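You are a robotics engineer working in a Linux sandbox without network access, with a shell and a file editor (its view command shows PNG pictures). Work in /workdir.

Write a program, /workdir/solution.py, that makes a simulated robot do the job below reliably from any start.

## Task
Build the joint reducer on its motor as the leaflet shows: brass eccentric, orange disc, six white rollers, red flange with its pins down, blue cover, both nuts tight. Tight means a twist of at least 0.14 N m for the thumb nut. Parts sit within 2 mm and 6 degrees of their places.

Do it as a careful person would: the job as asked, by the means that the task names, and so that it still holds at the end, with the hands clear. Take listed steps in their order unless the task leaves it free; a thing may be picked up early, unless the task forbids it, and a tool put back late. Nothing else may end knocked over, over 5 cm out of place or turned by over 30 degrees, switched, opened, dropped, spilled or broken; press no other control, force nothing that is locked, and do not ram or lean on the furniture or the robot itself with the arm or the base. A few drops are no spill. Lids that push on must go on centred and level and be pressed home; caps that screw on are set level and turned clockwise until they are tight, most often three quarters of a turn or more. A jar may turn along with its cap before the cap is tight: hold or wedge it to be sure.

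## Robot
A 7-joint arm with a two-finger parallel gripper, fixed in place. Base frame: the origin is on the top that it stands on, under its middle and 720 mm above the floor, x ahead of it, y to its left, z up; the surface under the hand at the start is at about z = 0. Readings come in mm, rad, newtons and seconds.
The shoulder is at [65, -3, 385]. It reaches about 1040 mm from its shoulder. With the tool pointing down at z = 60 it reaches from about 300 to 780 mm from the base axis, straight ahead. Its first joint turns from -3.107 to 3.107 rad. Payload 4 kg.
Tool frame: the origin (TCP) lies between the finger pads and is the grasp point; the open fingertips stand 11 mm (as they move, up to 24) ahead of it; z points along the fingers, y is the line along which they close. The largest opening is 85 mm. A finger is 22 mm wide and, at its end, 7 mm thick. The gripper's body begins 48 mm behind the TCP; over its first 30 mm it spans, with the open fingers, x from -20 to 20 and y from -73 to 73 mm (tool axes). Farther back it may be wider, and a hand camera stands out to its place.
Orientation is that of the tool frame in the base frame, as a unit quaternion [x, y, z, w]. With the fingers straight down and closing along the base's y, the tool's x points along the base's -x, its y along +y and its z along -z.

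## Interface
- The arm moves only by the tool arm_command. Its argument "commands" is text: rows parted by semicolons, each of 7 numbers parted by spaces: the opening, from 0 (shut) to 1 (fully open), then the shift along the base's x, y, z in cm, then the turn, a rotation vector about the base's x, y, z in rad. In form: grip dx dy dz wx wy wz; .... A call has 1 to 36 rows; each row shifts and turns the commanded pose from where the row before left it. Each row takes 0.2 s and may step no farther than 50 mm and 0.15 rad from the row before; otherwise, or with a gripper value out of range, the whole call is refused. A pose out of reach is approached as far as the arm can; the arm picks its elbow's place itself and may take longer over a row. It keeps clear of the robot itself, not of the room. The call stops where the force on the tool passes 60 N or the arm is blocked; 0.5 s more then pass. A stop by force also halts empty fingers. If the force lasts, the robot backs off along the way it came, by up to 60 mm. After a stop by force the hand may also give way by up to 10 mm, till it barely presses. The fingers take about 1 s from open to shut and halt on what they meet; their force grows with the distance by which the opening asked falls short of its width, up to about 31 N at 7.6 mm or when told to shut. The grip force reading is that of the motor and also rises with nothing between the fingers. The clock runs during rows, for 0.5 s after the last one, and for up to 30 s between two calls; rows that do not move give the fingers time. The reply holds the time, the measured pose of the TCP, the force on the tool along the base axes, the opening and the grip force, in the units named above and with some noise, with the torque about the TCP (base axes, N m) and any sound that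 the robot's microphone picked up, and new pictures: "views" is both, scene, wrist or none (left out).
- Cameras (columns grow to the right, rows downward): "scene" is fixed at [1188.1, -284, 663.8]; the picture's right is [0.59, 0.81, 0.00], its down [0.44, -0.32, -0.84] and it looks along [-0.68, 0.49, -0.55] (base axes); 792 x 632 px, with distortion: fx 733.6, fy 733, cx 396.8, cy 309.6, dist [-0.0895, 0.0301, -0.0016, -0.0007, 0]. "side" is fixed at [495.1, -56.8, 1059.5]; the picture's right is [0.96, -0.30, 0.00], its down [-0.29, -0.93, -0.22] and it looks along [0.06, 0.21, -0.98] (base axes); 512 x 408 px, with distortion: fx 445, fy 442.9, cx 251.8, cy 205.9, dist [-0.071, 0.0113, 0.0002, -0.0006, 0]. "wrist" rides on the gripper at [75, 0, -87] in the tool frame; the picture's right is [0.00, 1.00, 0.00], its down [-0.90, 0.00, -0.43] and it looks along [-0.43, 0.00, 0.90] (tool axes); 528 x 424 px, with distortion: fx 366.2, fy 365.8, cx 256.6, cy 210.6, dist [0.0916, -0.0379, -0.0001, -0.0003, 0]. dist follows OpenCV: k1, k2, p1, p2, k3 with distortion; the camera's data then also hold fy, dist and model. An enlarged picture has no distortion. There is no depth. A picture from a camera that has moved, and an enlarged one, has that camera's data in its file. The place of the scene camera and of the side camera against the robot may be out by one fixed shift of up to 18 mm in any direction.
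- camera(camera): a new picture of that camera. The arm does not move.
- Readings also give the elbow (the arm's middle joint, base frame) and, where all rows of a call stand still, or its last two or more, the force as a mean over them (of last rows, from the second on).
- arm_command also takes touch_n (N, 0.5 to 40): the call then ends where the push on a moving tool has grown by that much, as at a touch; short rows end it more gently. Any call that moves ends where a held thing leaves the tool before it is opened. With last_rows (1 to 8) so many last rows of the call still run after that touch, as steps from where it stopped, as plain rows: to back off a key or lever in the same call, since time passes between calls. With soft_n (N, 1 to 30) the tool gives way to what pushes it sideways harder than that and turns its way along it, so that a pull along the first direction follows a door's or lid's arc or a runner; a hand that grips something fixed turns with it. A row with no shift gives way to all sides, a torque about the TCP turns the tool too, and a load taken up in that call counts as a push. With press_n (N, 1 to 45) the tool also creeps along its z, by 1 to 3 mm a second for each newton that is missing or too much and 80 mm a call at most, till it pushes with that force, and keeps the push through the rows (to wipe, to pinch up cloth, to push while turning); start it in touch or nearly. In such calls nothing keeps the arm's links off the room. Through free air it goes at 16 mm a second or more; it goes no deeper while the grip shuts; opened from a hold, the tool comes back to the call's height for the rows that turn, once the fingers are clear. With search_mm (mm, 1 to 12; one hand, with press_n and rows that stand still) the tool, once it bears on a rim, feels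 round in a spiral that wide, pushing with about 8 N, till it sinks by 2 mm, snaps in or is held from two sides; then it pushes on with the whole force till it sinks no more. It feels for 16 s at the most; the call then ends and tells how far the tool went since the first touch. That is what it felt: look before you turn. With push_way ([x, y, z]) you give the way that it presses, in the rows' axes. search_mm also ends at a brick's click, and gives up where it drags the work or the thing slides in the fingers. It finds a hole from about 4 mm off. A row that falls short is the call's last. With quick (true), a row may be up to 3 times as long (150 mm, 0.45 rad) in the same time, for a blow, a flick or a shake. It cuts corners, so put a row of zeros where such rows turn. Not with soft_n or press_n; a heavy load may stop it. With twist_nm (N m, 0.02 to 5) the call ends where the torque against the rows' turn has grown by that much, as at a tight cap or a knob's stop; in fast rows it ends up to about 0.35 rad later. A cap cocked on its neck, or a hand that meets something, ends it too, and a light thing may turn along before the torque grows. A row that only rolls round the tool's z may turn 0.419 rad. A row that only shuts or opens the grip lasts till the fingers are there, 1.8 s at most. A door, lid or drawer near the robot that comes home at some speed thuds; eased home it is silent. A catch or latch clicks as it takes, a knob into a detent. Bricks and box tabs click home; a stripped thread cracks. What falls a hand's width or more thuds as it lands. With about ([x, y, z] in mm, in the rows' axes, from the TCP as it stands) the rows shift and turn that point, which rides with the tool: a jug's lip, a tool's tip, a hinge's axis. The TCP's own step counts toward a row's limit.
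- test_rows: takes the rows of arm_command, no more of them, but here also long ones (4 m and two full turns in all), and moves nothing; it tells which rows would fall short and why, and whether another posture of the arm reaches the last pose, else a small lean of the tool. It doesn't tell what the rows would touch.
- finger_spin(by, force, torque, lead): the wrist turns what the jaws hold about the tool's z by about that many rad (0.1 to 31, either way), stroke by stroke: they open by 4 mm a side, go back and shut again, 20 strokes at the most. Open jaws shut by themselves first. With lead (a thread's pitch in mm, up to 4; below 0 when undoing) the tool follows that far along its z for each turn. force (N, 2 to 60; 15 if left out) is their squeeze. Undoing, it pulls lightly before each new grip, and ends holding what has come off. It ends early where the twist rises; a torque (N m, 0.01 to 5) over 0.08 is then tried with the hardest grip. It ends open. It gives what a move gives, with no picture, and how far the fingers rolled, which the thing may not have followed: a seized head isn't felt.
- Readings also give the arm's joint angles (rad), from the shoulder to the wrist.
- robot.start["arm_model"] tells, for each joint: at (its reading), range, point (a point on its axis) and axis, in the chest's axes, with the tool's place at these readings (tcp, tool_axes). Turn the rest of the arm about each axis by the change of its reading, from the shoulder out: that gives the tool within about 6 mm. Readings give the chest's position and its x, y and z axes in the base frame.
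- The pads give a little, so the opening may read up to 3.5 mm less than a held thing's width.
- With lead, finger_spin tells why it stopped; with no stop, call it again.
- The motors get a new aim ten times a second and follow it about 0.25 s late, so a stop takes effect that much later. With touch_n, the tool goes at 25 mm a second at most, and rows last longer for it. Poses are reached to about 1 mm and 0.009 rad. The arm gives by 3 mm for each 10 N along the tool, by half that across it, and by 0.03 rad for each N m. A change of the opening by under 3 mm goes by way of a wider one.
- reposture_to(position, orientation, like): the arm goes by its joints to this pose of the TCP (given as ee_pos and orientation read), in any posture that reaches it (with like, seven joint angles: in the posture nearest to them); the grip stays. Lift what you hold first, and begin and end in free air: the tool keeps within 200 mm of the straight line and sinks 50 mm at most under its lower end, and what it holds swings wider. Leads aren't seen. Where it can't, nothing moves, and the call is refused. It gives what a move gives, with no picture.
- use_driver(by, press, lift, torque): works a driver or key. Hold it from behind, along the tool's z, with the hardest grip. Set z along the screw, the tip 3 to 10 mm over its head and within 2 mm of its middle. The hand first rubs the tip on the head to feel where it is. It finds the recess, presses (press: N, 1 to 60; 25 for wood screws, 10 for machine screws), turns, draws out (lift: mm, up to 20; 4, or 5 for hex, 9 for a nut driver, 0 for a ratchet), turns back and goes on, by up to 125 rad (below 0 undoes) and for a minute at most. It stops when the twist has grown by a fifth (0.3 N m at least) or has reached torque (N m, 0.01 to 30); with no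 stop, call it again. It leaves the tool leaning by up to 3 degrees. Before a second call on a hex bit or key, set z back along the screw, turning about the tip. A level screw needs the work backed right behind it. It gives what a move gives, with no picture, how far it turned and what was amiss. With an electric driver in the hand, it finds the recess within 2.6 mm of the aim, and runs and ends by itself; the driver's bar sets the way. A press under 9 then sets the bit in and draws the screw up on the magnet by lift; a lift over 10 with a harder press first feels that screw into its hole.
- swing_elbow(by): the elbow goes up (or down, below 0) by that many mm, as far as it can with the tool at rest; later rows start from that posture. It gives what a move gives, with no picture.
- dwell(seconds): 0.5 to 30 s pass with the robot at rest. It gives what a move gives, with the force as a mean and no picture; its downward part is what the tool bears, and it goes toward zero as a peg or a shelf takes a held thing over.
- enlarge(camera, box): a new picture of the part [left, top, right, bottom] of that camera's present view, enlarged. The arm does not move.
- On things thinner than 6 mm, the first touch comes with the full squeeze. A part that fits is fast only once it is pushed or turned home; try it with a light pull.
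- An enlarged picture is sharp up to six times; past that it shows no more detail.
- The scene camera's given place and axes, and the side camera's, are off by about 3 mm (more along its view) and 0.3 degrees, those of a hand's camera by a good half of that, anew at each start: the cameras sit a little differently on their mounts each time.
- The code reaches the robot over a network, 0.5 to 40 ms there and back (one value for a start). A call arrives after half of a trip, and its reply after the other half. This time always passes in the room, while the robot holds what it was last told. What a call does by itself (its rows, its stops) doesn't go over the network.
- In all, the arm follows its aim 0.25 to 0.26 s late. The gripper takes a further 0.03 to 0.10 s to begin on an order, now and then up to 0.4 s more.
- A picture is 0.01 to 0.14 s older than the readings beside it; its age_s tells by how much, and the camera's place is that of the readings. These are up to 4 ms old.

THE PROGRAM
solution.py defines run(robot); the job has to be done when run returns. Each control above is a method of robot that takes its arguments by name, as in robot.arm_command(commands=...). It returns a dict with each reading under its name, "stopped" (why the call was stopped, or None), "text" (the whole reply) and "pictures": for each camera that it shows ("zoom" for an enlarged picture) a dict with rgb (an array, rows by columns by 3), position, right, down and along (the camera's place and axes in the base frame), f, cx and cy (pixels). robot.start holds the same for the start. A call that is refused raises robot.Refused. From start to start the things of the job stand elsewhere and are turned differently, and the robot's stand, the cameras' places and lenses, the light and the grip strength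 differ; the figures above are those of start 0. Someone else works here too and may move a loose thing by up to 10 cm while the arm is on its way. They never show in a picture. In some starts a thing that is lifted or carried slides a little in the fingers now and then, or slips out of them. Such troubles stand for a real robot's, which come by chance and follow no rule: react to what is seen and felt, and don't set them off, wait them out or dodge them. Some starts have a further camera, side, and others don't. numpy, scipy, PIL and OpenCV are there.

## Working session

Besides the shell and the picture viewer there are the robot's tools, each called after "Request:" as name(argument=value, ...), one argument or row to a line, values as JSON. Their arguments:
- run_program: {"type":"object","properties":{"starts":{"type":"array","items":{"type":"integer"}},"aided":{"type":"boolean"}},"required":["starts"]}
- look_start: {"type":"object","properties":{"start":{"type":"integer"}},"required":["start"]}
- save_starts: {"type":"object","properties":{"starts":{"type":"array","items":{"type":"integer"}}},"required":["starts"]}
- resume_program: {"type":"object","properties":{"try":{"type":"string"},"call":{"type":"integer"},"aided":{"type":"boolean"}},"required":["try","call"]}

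Start 0 reads:
clock: 0.0
ee_pos: [236.6, 432.6, 302.5]
orientation: [0.0, 1.0, 0.0, 0.0]
force: [0.0, -0.8, 0.4]
ft_torque: [0.0, -0.02, -0.01]
gripper_width: 85.2
gripper_force: 0.0
joint angles: [1.073, 0.476, -0.159, 1.59, 0.082, 1.082, 1.888]
elbow: [155.1, 168.6, 759.6]
chest position: [0.1, -0.1, 384.7]
chest axes: [[1.0, 0.0004, 0.0], [-0.0004, 1.0, 0.0], [0.0, 0.0, 1.0]]
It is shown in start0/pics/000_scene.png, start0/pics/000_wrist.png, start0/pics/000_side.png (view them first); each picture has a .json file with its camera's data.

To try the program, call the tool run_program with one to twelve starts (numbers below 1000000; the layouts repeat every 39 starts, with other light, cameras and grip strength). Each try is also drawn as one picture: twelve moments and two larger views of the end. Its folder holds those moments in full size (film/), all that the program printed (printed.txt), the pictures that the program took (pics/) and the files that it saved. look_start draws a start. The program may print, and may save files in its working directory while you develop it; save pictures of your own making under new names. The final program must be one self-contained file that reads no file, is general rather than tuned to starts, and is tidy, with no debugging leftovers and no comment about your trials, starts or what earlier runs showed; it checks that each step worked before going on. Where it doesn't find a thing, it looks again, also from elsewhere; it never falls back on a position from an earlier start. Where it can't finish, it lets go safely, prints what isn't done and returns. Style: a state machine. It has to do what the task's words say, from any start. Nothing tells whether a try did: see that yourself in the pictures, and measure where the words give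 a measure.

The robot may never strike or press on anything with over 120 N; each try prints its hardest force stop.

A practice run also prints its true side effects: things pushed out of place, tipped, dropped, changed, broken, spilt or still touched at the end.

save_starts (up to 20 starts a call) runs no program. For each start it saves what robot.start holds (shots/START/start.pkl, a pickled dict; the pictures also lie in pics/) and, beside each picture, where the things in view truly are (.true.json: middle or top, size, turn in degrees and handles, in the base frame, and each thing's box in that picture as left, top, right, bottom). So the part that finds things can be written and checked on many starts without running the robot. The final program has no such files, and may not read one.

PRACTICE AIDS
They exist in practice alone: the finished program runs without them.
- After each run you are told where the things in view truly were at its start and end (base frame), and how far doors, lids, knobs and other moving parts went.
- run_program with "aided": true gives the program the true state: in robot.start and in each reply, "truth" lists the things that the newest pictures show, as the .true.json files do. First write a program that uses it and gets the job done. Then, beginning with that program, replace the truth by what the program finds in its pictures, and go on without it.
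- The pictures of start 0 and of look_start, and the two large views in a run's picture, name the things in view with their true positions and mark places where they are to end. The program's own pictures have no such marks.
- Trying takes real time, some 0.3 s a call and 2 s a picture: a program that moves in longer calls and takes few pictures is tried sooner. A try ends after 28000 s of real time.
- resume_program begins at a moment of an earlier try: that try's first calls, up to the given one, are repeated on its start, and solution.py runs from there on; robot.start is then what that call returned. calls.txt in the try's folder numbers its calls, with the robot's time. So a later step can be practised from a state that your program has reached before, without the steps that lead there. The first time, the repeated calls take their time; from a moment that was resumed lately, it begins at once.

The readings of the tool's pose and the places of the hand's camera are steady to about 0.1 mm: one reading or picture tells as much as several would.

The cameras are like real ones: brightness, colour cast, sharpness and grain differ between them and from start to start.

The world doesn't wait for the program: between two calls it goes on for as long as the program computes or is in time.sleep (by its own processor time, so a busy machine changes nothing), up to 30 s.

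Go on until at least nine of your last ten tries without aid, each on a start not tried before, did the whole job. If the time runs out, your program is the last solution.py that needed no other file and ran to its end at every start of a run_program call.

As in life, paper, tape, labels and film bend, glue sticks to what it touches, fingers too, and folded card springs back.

```bash
cd /workdir; ls -laR . | head -50; cat start0/pics/*.json; nproc; free -g; python3 -c "import cv2, numpy, scipy; print(cv2.__version__, numpy.__version__, scipy.__version__)"
```

```text
.:
total 16
drwxr-xr-x  4 agent agent 4096 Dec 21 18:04 .
drwxr-xr-x 22 root  root  4096 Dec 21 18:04 ..
drwxr-xr-x  2 agent agent 4096 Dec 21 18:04 pics
drwxr-xr-x  3 agent agent 4096 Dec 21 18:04 start0

./pics:
total 8
drwxr-xr-x 2 agent agent 4096 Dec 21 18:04 .
drwxr-xr-x 4 agent agent 4096 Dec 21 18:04 ..

./start0:
total 12
drwxr-xr-x 3 agent agent 4096 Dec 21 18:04 .
drwxr-xr-x 4 agent agent 4096 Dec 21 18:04 ..
drwxr-xr-x 2 agent agent 4096 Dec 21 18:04 pics

./start0/pics:
total 1212
drwxr-xr-x 2 agent agent   4096 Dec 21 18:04 .
drwxr-xr-x 3 agent agent   4096 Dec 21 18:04 ..
-rw-r--r-- 1 agent agent    274 Jan  1  1970 000_scene.json
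-rw-r--r-- 1 agent agent 639360 Jan  1  1970 000_scene.png
-rw-r--r-- 1 agent agent    274 Jan  1  1970 000_side.json
-rw-r--r-- 1 agent agent 271303 Jan  1  1970 000_side.png
-rw-r--r-- 1 agent agent    272 Jan  1  1970 000_wrist.json
-rw-r--r-- 1 agent agent 299094 Jan  1  1970 000_wrist.png
{"position": [1188.1, -284.0, 663.8], "right": [0.5868, 0.8097, 0.0], "down": [0.4443, -0.322, -0.836], "along": [-0.6769, 0.4906, -0.5488], "f": 733.6, "cx": 396.8, "cy": 309.6, "fy": 733.0, "dist": [-0.0895, 0.0301, -0.0016, -0.0007, 0], "model": "radial", "age_s": 0.027}{"position": [495.1, -56.8, 1059.5], "right": [0.9551, -0.2962, 0.0], "down": [-0.2892, -0.9328, -0.2151], "along": [0.0637, 0.2054, -0.9766], "f": 445.0, "cx": 251.8, "cy": 205.9, "fy": 442.9, "dist": [-0.071, 0.0113, 0.0002, -0.0006, 0], "model": "radial", "age_s": 0.028}{"position": [161.8, 431.5, 389.5], "right": [-0.0008, 1.0, 0.0011], "down": [0.9031, 0.0002, 0.4297], "along": [0.4297, 0.0013, -0.9031], "f": 366.2, "cx": 256.6, "cy": 210.6, "fy": 365.8, "dist": [0.0916, -0.0379, -0.0001, -0.0003, 0], "model": "radial", "age_s": 0.029}2
               total        used        free      shared  buff/cache   available
Mem:               3           0           3           0           0           3
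Swap:              0           0           0
4.12.0 2.3.5 1.16.1
```

View /workdir/start0/pics/000_scene.png

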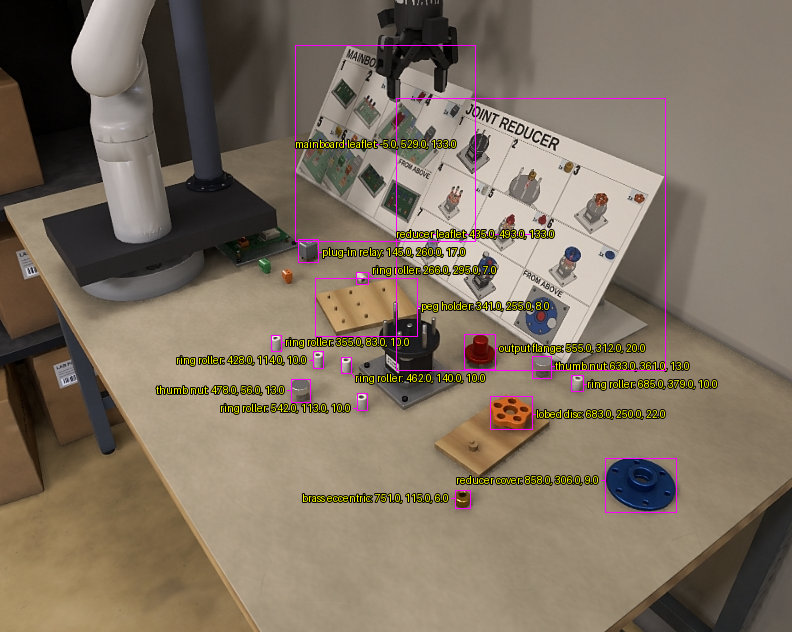

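View /workdir/start0/pics/000_wrist.png

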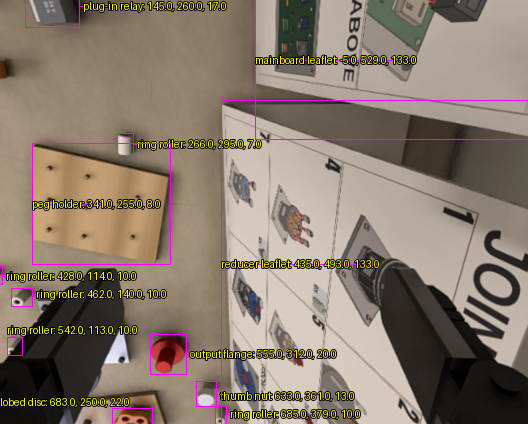

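View /workdir/start0/pics/000_side.png

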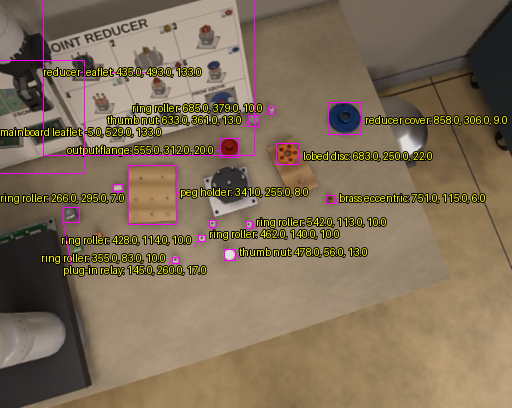

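Request:
save_starts(
  starts=[0,1,2,3,4,5,6,7,8,9,10,11,12,13,14,15,16,17,18,19],
)

```text
shots/0: start.pkl, pics/000_scene.true.json, pics/000_wrist.true.json, pics/000_side.true.json
shots/1: start.pkl, pics/000_scene.true.json, pics/000_wrist.true.json, pics/000_side.true.json
shots/2: start.pkl, pics/000_scene.true.json, pics/000_wrist.true.json, pics/000_side.true.json
shots/3: start.pkl, pics/000_scene.true.json, pics/000_wrist.true.json, pics/000_side.true.json
shots/4: start.pkl, pics/000_scene.true.json, pics/000_wrist.true.json, pics/000_side.true.json
shots/5: start.pkl, pics/000_scene.true.json, pics/000_wrist.true.json, pics/000_side.true.json
shots/6: start.pkl, pics/000_scene.true.json, pics/000_wrist.true.json, pics/000_side.true.json
shots/7: start.pkl, pics/000_scene.true.json, pics/000_wrist.true.json, pics/000_side.true.json
shots/8: start.pkl, pics/000_scene.true.json, pics/000_wrist.true.json, pics/000_side.true.json
shots/9: start.pkl, pics/000_scene.true.json, pics/000_wrist.true.json, pics/000_side.true.json
shots/10: start.pkl, pics/000_scene.true.json, pics/000_wrist.true.json, pics/000_side.true.json
shots/11: start.pkl, pics/000_scene.true.json, pics/000_wrist.true.json, pics/000_side.true.json
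shots/12: start.pkl, pics/000_scene.true.json, pics/000_wrist.true.json, pics/000_side.true.json
shots/13: start.pkl, pics/000_scene.true.json, pics/000_wrist.true.json, pics/000_side.true.json
shots/14: start.pkl, pics/000_scene.true.json, pics/000_wrist.true.json, pics/000_side.true.json
shots/15: start.pkl, pics/000_scene.true.json, pics/000_wrist.true.json, pics/000_side.true.json
shots/16: start.pkl, pics/000_scene.true.json, pics/000_wrist.true.json, pics/000_side.true.json
shots/17: start.pkl, pics/000_scene.true.json, pics/000_wrist.true.json, pics/000_side.true.json
shots/18: start.pkl, pics/000_scene.true.json, pics/000_wrist.true.json, pics/000_side.true.json
shots/19: start.pkl, pics/000_scene.true.json, pics/000_wrist.true.json, pics/000_side.true.json
```

```bash
cd /workdir; ls -R shots/0; cat shots/0/pics/000_scene.true.json; python3 -c "
import pickle
d=pickle.load(open('shots/0/start.pkl','rb'))
for k,v in d.items():
    if k=='pictures':
        for kk,vv in v.items(): print(kk,{a:(b if a!='rgb' else b.shape) for a,b in vv.items()})
    else: print(k,':',v)
"
```

```text
shots/0:
pics
start.pkl

shots/0/pics:
000_scene.json
000_scene.png
000_scene.true.json
000_side.json
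000_side.png
000_side.true.json
000_wrist.json
000_wrist.png
000_wrist.true.json
{"time_s": 0.0, "things": [{"name": "brass eccentric", "centre": [751.0, 115.0, 6.0], "size": [18.0, 18.0, 12.0], "yaw": -28.0, "tilt": 0, "foot_top_z": [0.0, 12.0], "box": [455, 490, 470, 508]}, {"name": "lobed disc", "centre": [683.0, 250.0, 22.0], "size": [53.0, 54.0, 10.0], "yaw": 22.0, "tilt": 0, "foot_top_z": [17.0, 27.0], "box": [490, 396, 532, 429]}, {"name": "ring roller", "centre": [462.0, 140.0, 10.0], "size": [14.0, 13.0, 20.0], "yaw": 73.0, "tilt": 0, "foot_top_z": [0.0, 20.0], "box": [341, 357, 351, 373]}, {"name": "ring roller", "centre": [266.0, 295.0, 7.0], "size": [14.0, 13.0, 20.0], "yaw": -101.0, "tilt": 90, "foot_top_z": [-2.0, 15.0], "box": [356, 272, 368, 284]}, {"name": "ring roller", "centre": [685.0, 379.0, 10.0], "size": [14.0, 13.0, 20.0], "yaw": 113.0, "tilt": 0, "foot_top_z": [0.0, 20.0], "box": [571, 375, 583, 391]}, {"name": "ring roller", "centre": [355.0, 83.0, 10.0], "size": [14.0, 13.0, 20.0], "yaw": 11.0, "tilt": 0, "foot_top_z": [0.0, 20.0], "box": [271, 335, 281, 351]}, {"name": "ring roller", "centre": [428.0, 114.0, 10.0], "size": [14.0, 13.0, 20.0], "yaw": -74.0, "tilt": 0, "foot_top_z": [0.0, 20.0], "box": [313, 351, 323, 368]}, {"name": "ring roller", "centre": [542.0, 113.0, 10.0], "size": [14.0, 13.0, 20.0], "yaw": -31.0, "tilt": 0, "foot_top_z": [0.0, 20.0], "box": [357, 393, 367, 410]}, {"name": "output flange", "centre": [555.0, 312.0, 20.0], "size": [45.0, 43.0, 39.0], "yaw": 3.0, "tilt": 0, "foot_top_z": [0.0, 39.0], "box": [464, 334, 495, 369]}, {"name": "reducer cover", "centre": [858.0, 306.0, 9.0], "size": [82.0, 81.0, 18.0], "yaw": 78.0, "tilt": 0, "foot_top_z": [0.0, 18.0], "box": [605, 458, 676, 512]}, {"name": "thumb nut", "centre":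 [478.0, 56.0, 13.0], "size": [25.0, 25.0, 26.0], "yaw": -5.0, "tilt": 0, "foot_top_z": [0.0, 26.0], "box": [291, 379, 310, 402]}, {"name": "thumb nut", "centre": [633.0, 361.0, 13.0], "size": [25.0, 25.0, 26.0], "yaw": 2.0, "tilt": 0, "foot_top_z": [0.0, 26.0], "box": [532, 356, 551, 378]}, {"name": "reducer leaflet", "centre": [435.0, 493.0, 133.0], "size": [420.0, 193.0, 265.0], "yaw": 0.0, "tilt": 0, "foot_top_z": [0.0, 265.0], "box": [396, 98, 665, 370]}, {"name": "mainboard leaflet", "centre": [-5.0, 529.0, 133.0], "size": [420.0, 193.0, 265.0], "yaw": 0.0, "tilt": 0, "foot_top_z": [0.0, 265.0], "box": [295, 45, 475, 241]}, {"name": "plug-in relay", "centre": [145.0, 260.0, 17.0], "size": [24.0, 26.0, 33.0], "yaw": 6.0, "tilt": 0, "foot_top_z": [0.0, 33.0], "box": [298, 239, 318, 262]}, {"name": "peg holder", "centre": [341.0, 255.0, 8.0], "size": [116.0, 140.0, 15.0], "yaw": -14.0, "tilt": 0, "foot_top_z": [0.0, 15.0], "box": [315, 278, 417, 336]}]}stopped : None
text : clock: 0.0
ee_pos: [236.6, 432.6, 302.5]
orientation: [0.0, 1.0, 0.0, 0.0]
force: [0.0, -0.8, 0.4]
ft_torque: [0.0, -0.02, -0.01]
gripper_width: 85.2
gripper_force: 0.0
joint angles: [1.073, 0.476, -0.159, 1.59, 0.082, 1.082, 1.888]
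elbow: [155.1, 168.6, 759.6]
chest position: [0.1, -0.1, 384.7]
chest axes: [[1.0, 0.0004, 0.0], [-0.0004, 1.0, 0.0], [0.0, 0.0, 1.0]]
clock : 0.0
ee_pos : [236.6, 432.6, 302.5]
orientation : [0.0, 1.0, 0.0, 0.0]
force : [0.0, -0.8, 0.4]
ft_torque : [0.0, -0.02, -0.01]
gripper_width : 85.2
gripper_force : 0.0
joint angles : [1.073, 0.476, -0.159, 1.59, 0.082, 1.082, 1.888]
elbow : [155.1, 168.6, 759.6]
chest position : [0.1, -0.1, 384.7]
chest axes : [[1.0, 0.0004, 0.0], [-0.0004, 1.0, 0.0], [0.0, 0.0, 1.0]]
scene {'position': array([1188.1, -284. ,  663.8]), 'right': array([0.5868, 0.8097, 0.    ]), 'down': array([ 0.4443, -0.322 , -0.836 ]), 'along': array([-0.6769,  0.4906, -0.5488]), 'f': 733.6, 'cx': 396.8, 'cy': 309.6, 'fy': 733.0, 'dist': array([-0.0895,  0.0301, -0.0016, -0.0007,  0.    ]), 'model': 'radial', 'age_s': 0.027, 'rgb': (632, 792, 3)}
wrist {'position': array([161.8, 431.5, 389.5]), 'right': array([-8.0e-04,  1.0e+00,  1.1e-03]), 'down': array([9.031e-01, 2.000e-04, 4.297e-01]), 'along': array([ 0.4297,  0.0013, -0.9031]), 'f': 366.2, 'cx': 256.6, 'cy': 210.6, 'fy': 365.8, 'dist': array([ 0.0916, -0.0379, -0.0001, -0.0003,  0.    ]), 'model': 'radial', 'age_s': 0.029, 'rgb': (424, 528, 3)}
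side {'position': array([ 495.1,  -56.8, 1059.5]), 'right': array([ 0.9551, -0.2962,  0.    ]), 'down': array([-0.2892, -0.9328, -0.2151]), 'along': array([ 0.0637,  0.2054, -0.9766]), 'f': 445.0, 'cx': 251.8, 'cy': 205.9, 'fy': 442.9, 'dist': array([-0.071 ,  0.0113,  0.0002, -0.0006,  0.    ]), 'model': 'radial', 'age_s': 0.028, 'rgb': (408, 512, 3)}
arm_model : {'at': [1.07285, 0.47717, -0.1597, 1.58912, 0.0829, 1.08176, 1.8881], 'range': [[-3.05433, 3.05433], [-2.19911, 2.19911], [-3.05433, 3.05433], [0.03491, 2.53073], [-3.05433, 3.05433], [-2.04204, 2.04204], [-3.05433, 3.05433]], 'point': [[60.0, 0.0, -128.3], [64.7, -2.6, 0.0], [116.5, 79.3, 186.9], [156.6, 166.4, 374.3], [208.0, 343.4, 276.8], [237.0, 432.4, 227.1], [236.8, 432.4, 59.6]], 'axis': [[0.0, 0.0, 1.0], [-0.8786, 0.4776, 0.0], [-0.2193, -0.4035, -0.8883], [-0.9349, 0.3474, 0.073], [-0.2751, -0.8389, 0.4697], [-0.9502, 0.3116, 0.0], [-0.0001, -0.0002, 1.0]], 'slides': [False, False, False, False, False, False, False], 'tcp': [236.9, 432.5, -82.4], 'tool_axes': [[-1.0, -0.0004, -0.0001], [-0.0004, 1.0, 0.0002], [0.0001, 0.0002, -1.0]]}
```

Request:
save_starts(
  starts=[20,21,22,23,24,25,26,27,28,29,30,31,32,33,34,35,36,37,38],
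)

```text
shots/20: start.pkl, pics/000_scene.true.json, pics/000_wrist.true.json, pics/000_side.true.json
shots/21: start.pkl, pics/000_scene.true.json, pics/000_wrist.true.json, pics/000_side.true.json
shots/22: start.pkl, pics/000_scene.true.json, pics/000_wrist.true.json, pics/000_side.true.json
shots/23: start.pkl, pics/000_scene.true.json, pics/000_wrist.true.json, pics/000_side.true.json
shots/24: start.pkl, pics/000_scene.true.json, pics/000_wrist.true.json, pics/000_side.true.json
shots/25: start.pkl, pics/000_scene.true.json, pics/000_wrist.true.json, pics/000_side.true.json
shots/26: start.pkl, pics/000_scene.true.json, pics/000_wrist.true.json, pics/000_side.true.json
shots/27: start.pkl, pics/000_scene.true.json, pics/000_wrist.true.json, pics/000_side.true.json
shots/28: start.pkl, pics/000_scene.true.json, pics/000_wrist.true.json, pics/000_side.true.json
shots/29: start.pkl, pics/000_scene.true.json, pics/000_wrist.true.json, pics/000_side.true.json
shots/30: start.pkl, pics/000_scene.true.json, pics/000_wrist.true.json, pics/000_side.true.json
shots/31: start.pkl, pics/000_scene.true.json, pics/000_wrist.true.json, pics/000_side.true.json
shots/32: start.pkl, pics/000_scene.true.json, pics/000_wrist.true.json, pics/000_side.true.json
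shots/33: start.pkl, pics/000_scene.true.json, pics/000_wrist.true.json, pics/000_side.true.json
shots/34: start.pkl, pics/000_scene.true.json, pics/000_wrist.true.json, pics/000_side.true.json
shots/35: start.pkl, pics/000_scene.true.json, pics/000_wrist.true.json, pics/000_side.true.json
shots/36: start.pkl, pics/000_scene.true.json, pics/000_wrist.true.json, pics/000_side.true.json
shots/37: start.pkl, pics/000_scene.true.json, pics/000_wrist.true.json, pics/000_side.true.json
shots/38: start.pkl, pics/000_scene.true.json, pics/000_wrist.true.json, pics/000_side.true.json
```

```bash
cd /workdir; python3 -c "
import pickle,json,glob
for s in range(39):
    d=pickle.load(open(f'shots/{s}/start.pkl','rb'))
    print('== start',s,d['ee_pos'],d['orientation'],list(d['pictures']), d['pictures']['scene']['position'], d['pictures']['scene']['rgb'].shape, d['pictures']['wrist']['rgb'].shape,d['pictures']['wrist']['f'])
    T={}
    for f in glob.glob(f'shots/{s}/pics/*.true.json'):
        for t in json.load(open(f))['things']:
            T[(t['name'],tuple(t['centre']))]=t
    print('   '+'; '.join(f\"{k[0].split()[-1]} {[int(x) for x in k[1]]}\"+(f\" T{t['tilt']}\" if t['tilt'] else '') for k,t in sorted(T.items())))
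"
```

```text
== start 0 [236.6, 432.6, 302.5] [0.0, 1.0, 0.0, 0.0] ['scene', 'wrist', 'side'] [1188.1 -284.   663.8] (632, 792, 3) (424, 528, 3) 366.2
   eccentric [751, 115, 6]; disc [683, 250, 22]; leaflet [-5, 529, 133]; flange [555, 312, 20]; holder [341, 255, 8]; relay [145, 260, 17]; cover [858, 306, 9]; leaflet [435, 493, 133]; roller [266, 295, 7] T90; roller [355, 83, 10]; roller [428, 114, 10]; roller [462, 140, 10]; roller [542, 113, 10]; roller [685, 379, 10]; nut [478, 56, 13]; nut [633, 361, 13]
== start 1 [275.6, 319.6, 325.3] [0.0, 1.0, 0.0, 0.0] ['scene', 'wrist', 'side'] [1150.9 -411.7  492. ] (632, 792, 3) (424, 528, 3) 366.2
   eccentric [536, 68, 6]; disc [686, 254, 22]; connector [140, 175, 11]; flange [807, 55, 20]; holder [360, 215, 8]; relay [145, 260, 17]; connector [195, 190, 11]; cover [797, 274, 9]; roller [262, 94, 10]; roller [276, 349, 10]; roller [488, 384, 10]; roller [527, 365, 10]; roller [615, 205, 10]; roller [672, 365, 10]; nut [384, 44, 13]; nut [592, 313, 13]
== start 2 [384.9, 350.1, 291.3] [0.0, 1.0, 0.0, 0.0] ['scene', 'wrist', 'side'] [  -7.3 -434.8  330.1] (632, 792, 3) (424, 528, 3) 366.2
   eccentric [467, 408, 6]; disc [695, 305, 22]; flange [767, 146, 20]; holder [360, 265, 8]; relay [145, 310, 17]; connector [195, 240, 11]; cover [819, 378, 9]; leaflet [558, 542, 133]; roller [286, 342, 10]; roller [320, 151, 10]; roller [424, 374, 10]; roller [485, 110, 10]; roller [578, 263, 18]; roller [651, 391, 10]; nut [339, 402, 13]; nut [551, 384, 13]
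== start 3 [536.0, -84.3, 359.0] [-0.001, 1.0, 0.0, 0.001] ['scene', 'wrist', 'side'] [ 573.    34.3 1089.8] (632, 792, 3) (424, 528, 3) 366.2
   eccentric [815, 203, 6]; holder [641, 154, 11]; disc [655, 183, 22]; flange [545, 400, 20]; cover [830, 394, 9]; roller [255, 353, 10]; roller [323, 119, 10]; roller [382, 60, 10]; roller [397, 371, 10]; roller [424, 440, 10]; roller [471, 164, 10]; nut [274, 304, 11] T71; nut [522, 90, 13]
== start 4 [535.8, -91.1, 292.0] [-0.001, 1.0, 0.0, 0.0] ['scene', 'wrist', 'side'] [1392.3  -18.9  329.4] (632, 792, 3) (424, 528, 3) 366.2
   eccentric [535, 400, 6]; holder [679, 155, 11]; disc [696, 182, 22]; flange [665, 389, 20]; cover [821, 368, 9]; roller [213, 177, 10]; roller [301, 147, 19]; roller [453, -12, 10]; roller [474, 151, 10]; roller [485, 376, 10]; roller [524, 126, 10]; nut [238, 320, 13]; nut [438, 363, 13]
== start 5 [479.1, 256.6, 321.6] [0.0, 1.0, 0.0, 0.0] ['scene', 'wrist', 'side'] [  39.6 -272.7  410.4] (632, 792, 3) (424, 528, 3) 366.2
   eccentric [508, 299, 9] T90; disc [855, 306, 22]; connector [290, 175, 11]; flange [983, 155, 20]; holder [522, 218, 8]; relay [295, 260, 17]; connector [345, 190, 11]; cover [654, 350, 9]; roller [416, 125, 10]; roller [519, 340, 10]; roller [553, 216, 19]; roller [560, 325, 10]; roller [594, 241, 7] T90; roller [757, 142, 10]; nut [412, 293, 13]; nut [521, 84, 13]
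== start 6 [419.2, 101.8, 351.9] [0.0, 1.0, 0.0, 0.001] ['scene', 'wrist', 'side'] [1195.6 -421.5  437.3] (632, 792, 3) (424, 528, 3) 366.2
   eccentric [891, 191, 6]; disc [710, 249, 22]; connector [190, 175, 11]; flange [704, 84, 20]; holder [407, 219, 8]; relay [195, 260, 17]; connector [245, 190, 11]; cover [850, 287, 9]; roller [310, 132, 10]; roller [382, 282, 19]; roller [462, 51, 10]; roller [527, 101, 10]; roller [566, 119, 10]; roller [596, 73, 10]; nut [453, 337, 13] T180; nut [521, 56, 13]
== start 7 [231.5, 491.6, 304.8] [0.0, 1.0, 0.0, 0.0] ['scene', 'wrist', 'side'] [1240.9 -190.6  555.8] (632, 792, 3) (424, 528, 3) 366.2
   eccentric [532, 146, 6]; disc [644, 165, 22]; leaflet [-5, 579, 133]; flange [753, 114, 20]; holder [390, 339, 8]; relay [145, 310, 17]; cover [798, 325, 9]; leaflet [489, 550, 133]; roller [245, 313, 10]; roller [330, 160, 10]; roller [400, 221, 10]; roller [429, 428, 7] T90; roller [517, 408, 10]; roller [565, 390, 10]; nut [458, 200, 13]; nut [491, 365, 13] T180
== start 8 [513.5, 62.5, 294.6] [0.0, 1.0, 0.0, 0.0] ['scene', 'wrist', 'side'] [   8.5 -384.9  542.9] (632, 792, 3) (424, 528, 3) 366.2
   eccentric [590, 207, 6]; holder [667, 326, 11]; disc [650, 352, 22]; flange [500, 150, 20]; holder [346, 259, 8]; cover [804, 320, 9]; roller [335, 293, 19]; roller [345, 53, 10]; roller [430, 230, 10]; roller [437, 311, 10]; roller [507, 426, 10]; roller [552, 347, 10]; nut [427, 392, 13]; nut [486, 324, 13]
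== start 9 [477.3, -244.9, 360.8] [0.0, 1.0, 0.0, 0.0] ['scene', 'wrist', 'side'] [  898.1 -1021.1   327. ] (632, 792, 3) (424, 528, 3) 366.2
   eccentric [550, -49, 6]; holder [652, -280, 11]; disc [672, -256, 22]; flange [572, -487, 20]; holder [442, -67, 8]; cover [881, -354, 9]; roller [376, -256, 10]; roller [425, 42, 10]; roller [445, -220, 10]; roller [507, 58, 10]; roller [572, -17, 10]; roller [647, -392, 10]; nut [450, -157, 17] T151; nut [619, -120, 13]
== start 10 [495.3, -224.2, 383.4] [0.0, 1.0, 0.0, 0.0] ['scene', 'wrist', 'side'] [   9.6 -456.5  441.6] (632, 792, 3) (424, 528, 3) 366.2
   eccentric [712, 183, 9] T90; disc [713, 297, 22]; flange [764, 72, 20]; cover [846, 393, 9]; roller [505, 92, 10]; roller [517, 350, 10]; roller [538, 135, 10]; roller [564, 172, 10]; roller [629, 270, 18]; roller [682, 134, 10]; nut [539, 406, 13]; nut [575, 361, 13]
== start 11 [461.2, 318.9, 308.9] [0.0, 1.0, 0.0, 0.0] ['scene', 'wrist', 'side'] [1185.1  547.9  400.3] (632, 792, 3) (424, 528, 3) 366.2
   eccentric [391, 496, 6]; disc [383, 694, 22]; flange [320, 441, 20]; cover [511, 513, 9]; roller [168, 501, 10]; roller [168, 638, 10]; roller [190, 583, 10]; roller [279, 258, 10]; roller [284, 732, 10]; roller [294, 663, 10]; nut [126, 363, 22]; nut [398, 425, 13]
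== start 12 [547.9, -142.9, 325.8] [-0.001, 1.0, 0.0, 0.0] ['scene', 'wrist', 'side'] [1393.4 -122.7  444.7] (632, 792, 3) (424, 528, 3) 366.2
   eccentric [386, 118, 6]; disc [752, 337, 22]; flange [554, 151, 20]; cover [825, 152, 9]; roller [450, 378, 10]; roller [565, 102, 10]; roller [619, 142, 10]; roller [640, 383, 10]; roller [654, 179, 10]; roller [694, 127, 10]; nut [433, 426, 13]; nut [529, 359, 13]
== start 13 [523.9, -144.5, 319.8] [-0.001, 1.0, 0.0, 0.0] ['scene', 'wrist', 'side'] [ 476.6  -10.9 1009.4] (632, 792, 3) (424, 528, 3) 366.2
   eccentric [625, 177, 6]; disc [722, 254, 22]; flange [747, 411, 20]; cover [559, 388, 9]; roller [227, 204, 10]; roller [278, 257, 7] T90; roller [355, 319, 10]; roller [390, 316, 10]; roller [431, 398, 10]; roller [474, 340, 10]; nut [274, 366, 13]; nut [451, 116, 13]
== start 14 [427.0, 150.5, 359.6] [0.0, 1.0, 0.0, 0.001] ['scene', 'wrist', 'side'] [7.0590e+02 5.0000e-01 1.0185e+03] (632, 792, 3) (424, 528, 3) 366.2
   eccentric [815, 425, 6]; holder [682, 208, 11]; disc [687, 240, 22]; flange [782, 125, 20]; holder [360, 265, 8]; connector [195, 240, 11]; cover [784, 360, 9]; roller [315, 140, 10]; roller [326, 377, 10]; roller [364, 265, 19]; roller [433, 75, 10]; roller [472, 160, 10]; roller [484, 357, 10]; nut [585, 315, 13]; nut [627, 415, 13]
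== start 15 [247.8, 387.3, 391.0] [0.0, 1.0, 0.0, 0.0] ['scene', 'wrist', 'side'] [1370.8    6.2  365.8] (632, 792, 3) (424, 528, 3) 366.2
   eccentric [459, 332, 6]; disc [680, 356, 22]; connector [140, 225, 11]; flange [856, 106, 20]; holder [360, 265, 8]; relay [145, 310, 17]; connector [195, 240, 11]; cover [826, 303, 9]; roller [218, 206, 10]; roller [259, 291, 10]; roller [309, 468, 10]; roller [519, 99, 10]; roller [572, 87, 10]; roller [623, 129, 10]; nut [500, 389, 13]; nut [507, 142, 13]
== start 16 [-62.7, -429.7, 331.3] [0.0, 1.0, 0.0, 0.0] ['scene', 'wrist', 'side'] [ -441.1 -1022.9   347.7] (632, 792, 3) (424, 528, 3) 366.2
   eccentric [300, -383, 6]; disc [256, -611, 22]; flange [404, -660, 20]; cover [73, -645, 9]; roller [129, -467, 10]; roller [163, -195, 10]; roller [339, -551, 10]; roller [339, -518, 10]; roller [381, -531, 10]; roller [428, -410, 10]; nut [47, -386, 13]; nut [69, -451, 13]
== start 17 [526.9, -133.5, 347.5] [0.0, 1.0, 0.0, 0.001] ['scene', 'wrist', 'side'] [1411.9  -80.6  440.2] (632, 792, 3) (424, 528, 3) 366.2
   eccentric [883, 400, 6]; disc [699, 338, 22]; flange [817, 358, 20]; cover [739, 106, 9]; roller [376, 401, 10]; roller [443, 354, 7] T90; roller [491, 75, 10]; roller [500, 185, 10]; roller [519, 335, 10]; roller [642, 162, 10]; nut [399, 122, 13]; nut [564, 103, 13]
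== start 18 [191.8, 418.0, 333.7] [0.0, 1.0, 0.0, 0.0] ['scene', 'wrist', 'side'] [ -43.1 -442.9  485.1] (632, 792, 3) (424, 528, 3) 366.2
   eccentric [525, 406, 6]; disc [764, 214, 22]; leaflet [95, 579, 133]; connector [240, 225, 11]; flange [944, 176, 20]; relay [245, 310, 17]; connector [295, 240, 11]; cover [904, 333, 9]; roller [420, 306, 19]; roller [463, 115, 10]; roller [494, 77, 10]; roller [597, 102, 10]; roller [665, 361, 10]; roller [685, 163, 10]; nut [544, 312, 13]; nut [716, 303, 13]
== start 19 [143.7, 436.6, 344.9] [0.0, 1.0, 0.0, 0.0] ['scene', 'wrist', 'side'] [1189.7 -200.   369.4] (632, 792, 3) (424, 528, 3) 366.2
   eccentric [651, 336, 6]; disc [735, 361, 22]; leaflet [45, 579, 133]; connector [190, 225, 11]; flange [455, 366, 20]; relay [195, 310, 17]; connector [245, 240, 11]; cover [788, 497, 9]; roller [285, 304, 10]; roller [318, 325, 10]; roller [322, 286, 10]; roller [531, 124, 10]; roller [588, 349, 10]; roller [621, 118, 10]; nut [413, 226, 22]; nut [628, 191, 13]
== start 20 [499.8, 213.2, 337.6] [0.0, 1.0, 0.0, 0.0] ['scene', 'wrist', 'side'] [ 607.5 -953.2  329.8] (632, 792, 3) (424, 528, 3) 366.2
   eccentric [640, -184, 6]; disc [493, -164, 22]; flange [472, 37, 20]; holder [301, 74, 8]; cover [697, -246, 9]; leaflet [591, 221, 133]; roller [205, 140, 10]; roller [241, -152, 10]; roller [315, -173, 10]; roller [392, 41, 10]; roller [435, 123, 10]; roller [555, 19, 10]; nut [146, 132, 13]; nut [353, 234, 13]
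== start 21 [308.6, 347.6, 300.2] [0.0, 1.0, 0.0, 0.0] ['scene', 'wrist', 'side'] [1267.3 -191.4  458.9] (632, 792, 3) (424, 528, 3) 366.2
   eccentric [539, 109, 6]; disc [643, 260, 22]; flange [527, 310, 20]; holder [310, 215, 8]; relay [95, 260, 17]; connector [145, 190, 11]; cover [761, 380, 9]; leaflet [453, 506, 133]; roller [212, 230, 10]; roller [348, 36, 10]; roller [382, 103, 10]; roller [417, 310, 10]; roller [455, 314, 10]; roller [457, 281, 10]; nut [458, 359, 13]; nut [604, 353, 13]
== start 22 [460.7, 288.7, 361.4] [0.0, 1.0, 0.001, 0.0] ['scene', 'wrist', 'side'] [  -8.5 -346.3  405.5] (632, 792, 3) (424, 528, 3) 366.2
   eccentric [578, 79, 6] T180; disc [856, 281, 22]; connector [290, 175, 11]; flange [696, 49, 20]; holder [496, 137, 8]; relay [295, 260, 17]; connector [345, 190, 11]; cover [714, 336, 9]; roller [384, 237, 10]; roller [544, 269, 10]; roller [632, 324, 10]; roller [771, 184, 10]; roller [787, 236, 10]; roller [805, 62, 10]; nut [583, 347, 13]; nut [587, 282, 13]
== start 23 [364.3, 339.8, 346.9] [0.0, 1.0, 0.0, 0.0] ['scene', 'wrist', 'side'] [1344.7  -49.8  408.8] (632, 792, 3) (424, 528, 3) 366.2
   eccentric [790, 301, 6]; disc [699, 323, 22]; flange [727, 402, 20]; holder [360, 265, 8]; relay [145, 310, 17]; connector [195, 240, 11]; cover [645, 115, 9]; leaflet [592, 560, 133]; roller [293, 375, 10]; roller [413, 371, 10]; roller [487, 396, 10]; roller [516, 327, 7] T90; roller [524, 396, 10]; roller [612, 297, 10]; nut [324, 446, 13]; nut [333, 148, 13]
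== start 24 [255.3, -382.4, 353.6] [0.0, 1.0, 0.0, 0.0] ['scene', 'wrist', 'side'] [  489.  -1043.7   424.5] (632, 792, 3) (424, 528, 3) 366.2
   eccentric [512, -272, 6]; disc [642, -281, 22]; flange [655, -162, 20]; cover [752, -365, 9]; roller [298, -212, 10]; roller [395, -279, 10]; roller [406, -48, 19]; roller [548, -378, 10]; roller [570, -91, 10]; roller [612, -118, 10]; nut [213, -94, 13]; nut [551, -30, 13]
== start 25 [278.1, 345.4, 306.9] [0.0, 1.0, 0.0, 0.0] ['scene', 'wrist', 'side'] [1418.  -756.6  459. ] (632, 792, 3) (424, 528, 3) 366.2
   eccentric [417, 147, 9] T90; disc [741, 339, 22]; connector [190, 225, 11]; flange [768, 95, 20]; holder [421, 234, 8]; relay [195, 310, 17]; connector [245, 240, 11]; cover [928, 406, 9]; roller [281, 131, 10]; roller [283, 343, 10]; roller [410, 259, 19]; roller [427, 105, 10]; roller [596, 391, 10]; roller [656, 349, 10]; nut [545, 151, 13]; nut [626, 244, 21]
== start 26 [422.2, 181.6, 391.5] [0.0, 1.0, 0.0, 0.0] ['scene', 'wrist', 'side'] [1264.4 -115.3  367.8] (632, 792, 3) (424, 528, 3) 366.2
   eccentric [825, 235, 12]; disc [665, 307, 22]; flange [707, 133, 20]; holder [360, 265, 8]; connector [195, 240, 11]; cover [823, 270, 9]; roller [219, 316, 10]; roller [392, 371, 10]; roller [398, 414, 10]; roller [541, 379, 10]; roller [589, 159, 10]; roller [623, 399, 10]; nut [471, 404, 13]; nut [505, 133, 13]
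== start 27 [280.9, 386.9, 346.6] [0.0, 1.0, 0.0, 0.0] ['scene', 'wrist', 'side'] [441.8 868.9 369.2] (632, 792, 3) (424, 528, 3) 366.2
   eccentric [431, 206, 6]; disc [332, -117, 22]; flange [158, -136, 20]; cover [216, -240, 9]; roller [250, 242, 10]; roller [354, 148, 10]; roller [407, 56, 18]; roller [477, -1, 10]; roller [529, -11, 10]; roller [585, 173, 10]; nut [248, 113, 13]; nut [634, 103, 13]
== start 28 [252.5, 413.8, 374.9] [0.0, 1.0, 0.001, 0.0] ['scene', 'wrist', 'side'] [ 295.5 -272.9  503. ] (632, 792, 3) (424, 528, 3) 366.2
   eccentric [278, 429, 6]; holder [418, 608, 11]; disc [392, 625, 22]; flange [539, 623, 20]; holder [138, 442, 8]; cover [443, 793, 9]; roller [109, 299, 10]; roller [216, 669, 10]; roller [249, 300, 10]; roller [303, 391, 10]; roller [318, 673, 10]; roller [344, 477, 10]; nut [86, 340, 13]; nut [202, 480, 13] T180
== start 29 [526.8, -133.1, 315.9] [0.0, 1.0, 0.0, 0.0] ['scene', 'wrist', 'side'] [ 851.4 -909.6  379.7] (632, 792, 3) (424, 528, 3) 366.2
   eccentric [473, -4, 6]; holder [538, -250, 11]; disc [551, -222, 22]; flange [401, -216, 20]; holder [422, 84, 8]; cover [790, -234, 9]; leaflet [709, 94, 133]; roller [329, -198, 10]; roller [440, 69, 19]; roller [442, 157, 19]; roller [564, -45, 10]; roller [580, 26, 10]; roller [602, -130, 10]; nut [326, -1, 13]; nut [397, -117, 13]
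== start 30 [-125.2, 442.3, 353.5] [-0.001, 1.0, 0.001, 0.0] ['scene', 'wrist', 'side'] [1029.7  789.   461.2] (632, 792, 3) (424, 528, 3) 366.2
   eccentric [376, 757, 6]; disc [350, 652, 22]; leaflet [-377, 370, 133]; flange [300, 453, 20]; relay [-81, 286, 17]; connector [4, 272, 11]; cover [318, 835, 9]; leaflet [-14, 690, 133]; roller [-4, 432, 10]; roller [28, 390, 10]; roller [156, 224, 7] T90; roller [161, 415, 7] T90; roller [173, 439, 10]; roller [224, 656, 10]; nut [-17, 362, 13]; nut [121, 548, 13]
== start 31 [423.5, -179.2, 388.5] [0.0, 1.0, 0.0, 0.0] ['scene', 'wrist', 'side'] [ -26.4 -349.1  481.4] (632, 792, 3) (424, 528, 3) 366.2
   eccentric [897, 214, 6]; disc [741, 266, 22]; flange [514, 176, 20]; cover [545, 76, 9]; roller [304, 138, 10]; roller [325, 253, 10]; roller [448, 364, 10]; roller [575, 430, 10]; roller [577, 342, 10]; roller [642, 246, 7] T90; nut [389, 424, 13]; nut [650, 405, 13]
== start 32 [543.4, 4.8, 358.1] [0.0, 1.0, 0.0, 0.0] ['scene', 'wrist', 'side'] [1311.7  -30.7  467.4] (632, 792, 3) (424, 528, 3) 366.2
   eccentric [793, 133, 6]; disc [690, 268, 22]; flange [574, 155, 20]; cover [834, 262, 9]; roller [426, 366, 10]; roller [452, 292, 7] T90; roller [503, 164, 10]; roller [562, 392, 10]; roller [609, 282, 7] T90; roller [621, 248, 10]; nut [303, 83, 13]; nut [393, 147, 13]
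== start 33 [330.7, 431.2, 285.2] [0.0, 1.0, 0.0, 0.0] ['scene', 'wrist', 'side'] [1008.2  591.7  438.4] (632, 792, 3) (424, 528, 3) 366.2
   eccentric [296, 537, 9] T90; holder [298, 632, 11]; disc [277, 656, 22]; flange [465, 609, 20]; holder [103, 407, 8]; cover [391, 707, 9]; roller [-21, 478, 10]; roller [17, 345, 10]; roller [32, 227, 10]; roller [32, 405, 19]; roller [167, 316, 10]; roller [227, 752, 10]; nut [253, 356, 13]; nut [291, 443, 13]
== start 34 [452.7, 81.9, 394.5] [0.0, 1.0, 0.0, 0.0] ['scene', 'wrist', 'side'] [ -8.9 992.7 487.3] (632, 792, 3) (424, 528, 3) 366.2
   eccentric [417, 317, 6]; holder [267, 136, 11]; disc [299, 133, 22]; flange [409, 111, 20]; cover [362, -37, 9]; leaflet [571, 308, 133]; roller [51, 275, 10]; roller [157, 312, 10]; roller [232, 560, 10]; roller [241, 453, 19]; roller [324, 403, 19]; roller [359, 207, 10]; nut [259, 509, 22]; nut [380, 263, 13]
== start 35 [333.5, -257.2, 292.7] [0.0, 1.0, 0.0, 0.0] ['scene', 'wrist', 'side'] [-213.5 -243.4  429.3] (632, 792, 3) (424, 528, 3) 366.2
   eccentric [525, -79, 6]; disc [703, -221, 22]; connector [258, 60, 11]; flange [514, -359, 20]; holder [442, -67, 8]; connector [308, 32, 11]; cover [783, -332, 9]; roller [299, -55, 10]; roller [317, -264, 10]; roller [390, 48, 10]; roller [550, -314, 10]; roller [625, -46, 10]; roller [667, -102, 10]; nut [299, -219, 13]; nut [476, -242, 13]
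== start 36 [283.3, -324.5, 386.6] [0.0, 1.0, 0.0, 0.0] ['scene', 'wrist', 'side'] [-246.6 -226.3  436.4] (632, 792, 3) (424, 528, 3) 366.2
   eccentric [380, -129, 6]; disc [730, -237, 22]; flange [570, -382, 20]; cover [867, -323, 9]; roller [315, -80, 10]; roller [387, -253, 10]; roller [561, -95, 10]; roller [599, -219, 18]; roller [606, -82, 10]; roller [607, -178, 18]; nut [505, -294, 13]; nut [546, 0, 13]
== start 37 [543.6, 9.6, 323.0] [0.0, 1.0, 0.0, 0.001] ['scene', 'wrist', 'side'] [   6.1 -472.3  493.5] (632, 792, 3) (424, 528, 3) 366.2
   eccentric [790, 389, 6]; holder [689, 216, 11]; disc [690, 247, 22]; flange [546, 353, 20]; holder [410, 265, 8]; cover [745, 57, 9]; roller [314, 303, 10]; roller [359, 175, 7] T90; roller [364, 25, 10]; roller [399, 149, 10]; roller [495, 174, 10]; roller [520, 101, 10]; nut [278, 193, 13]; nut [720, 376, 13]
== start 38 [495.3, 4.7, 388.4] [0.0, 1.0, 0.0, 0.0] ['scene', 'wrist', 'side'] [  11.7 -463.3  475.2] (632, 792, 3) (424, 528, 3) 366.2
   eccentric [818, 369, 6]; disc [699, 237, 22]; flange [542, 313, 20]; holder [388, 194, 8]; cover [773, 15, 9]; roller [392, 226, 19]; roller [417, 264, 19]; roller [479, 255, 10]; roller [497, 63, 10]; roller [528, 274, 7] T90; roller [566, 49, 10]; nut [461, 309, 13]; nut [790, 258, 13]
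```

```bash
cd /workdir; mkdir -p my; python3 -c "
import cv2,numpy as np
for g in range(0,39,9):
    ims=[cv2.resize(cv2.imread(f'shots/{s}/pics/000_scene.png'),(660,527)) for s in range(g,min(39,g+9))]
    while len(ims)<9: ims.append(np.zeros_like(ims[0]))
    cv2.imwrite(f'my/sheet{g}.png',np.vstack([np.hstack(ims[i*3:i*3+3]) for i in range(3)]))
"
```

```text
(no output)
```

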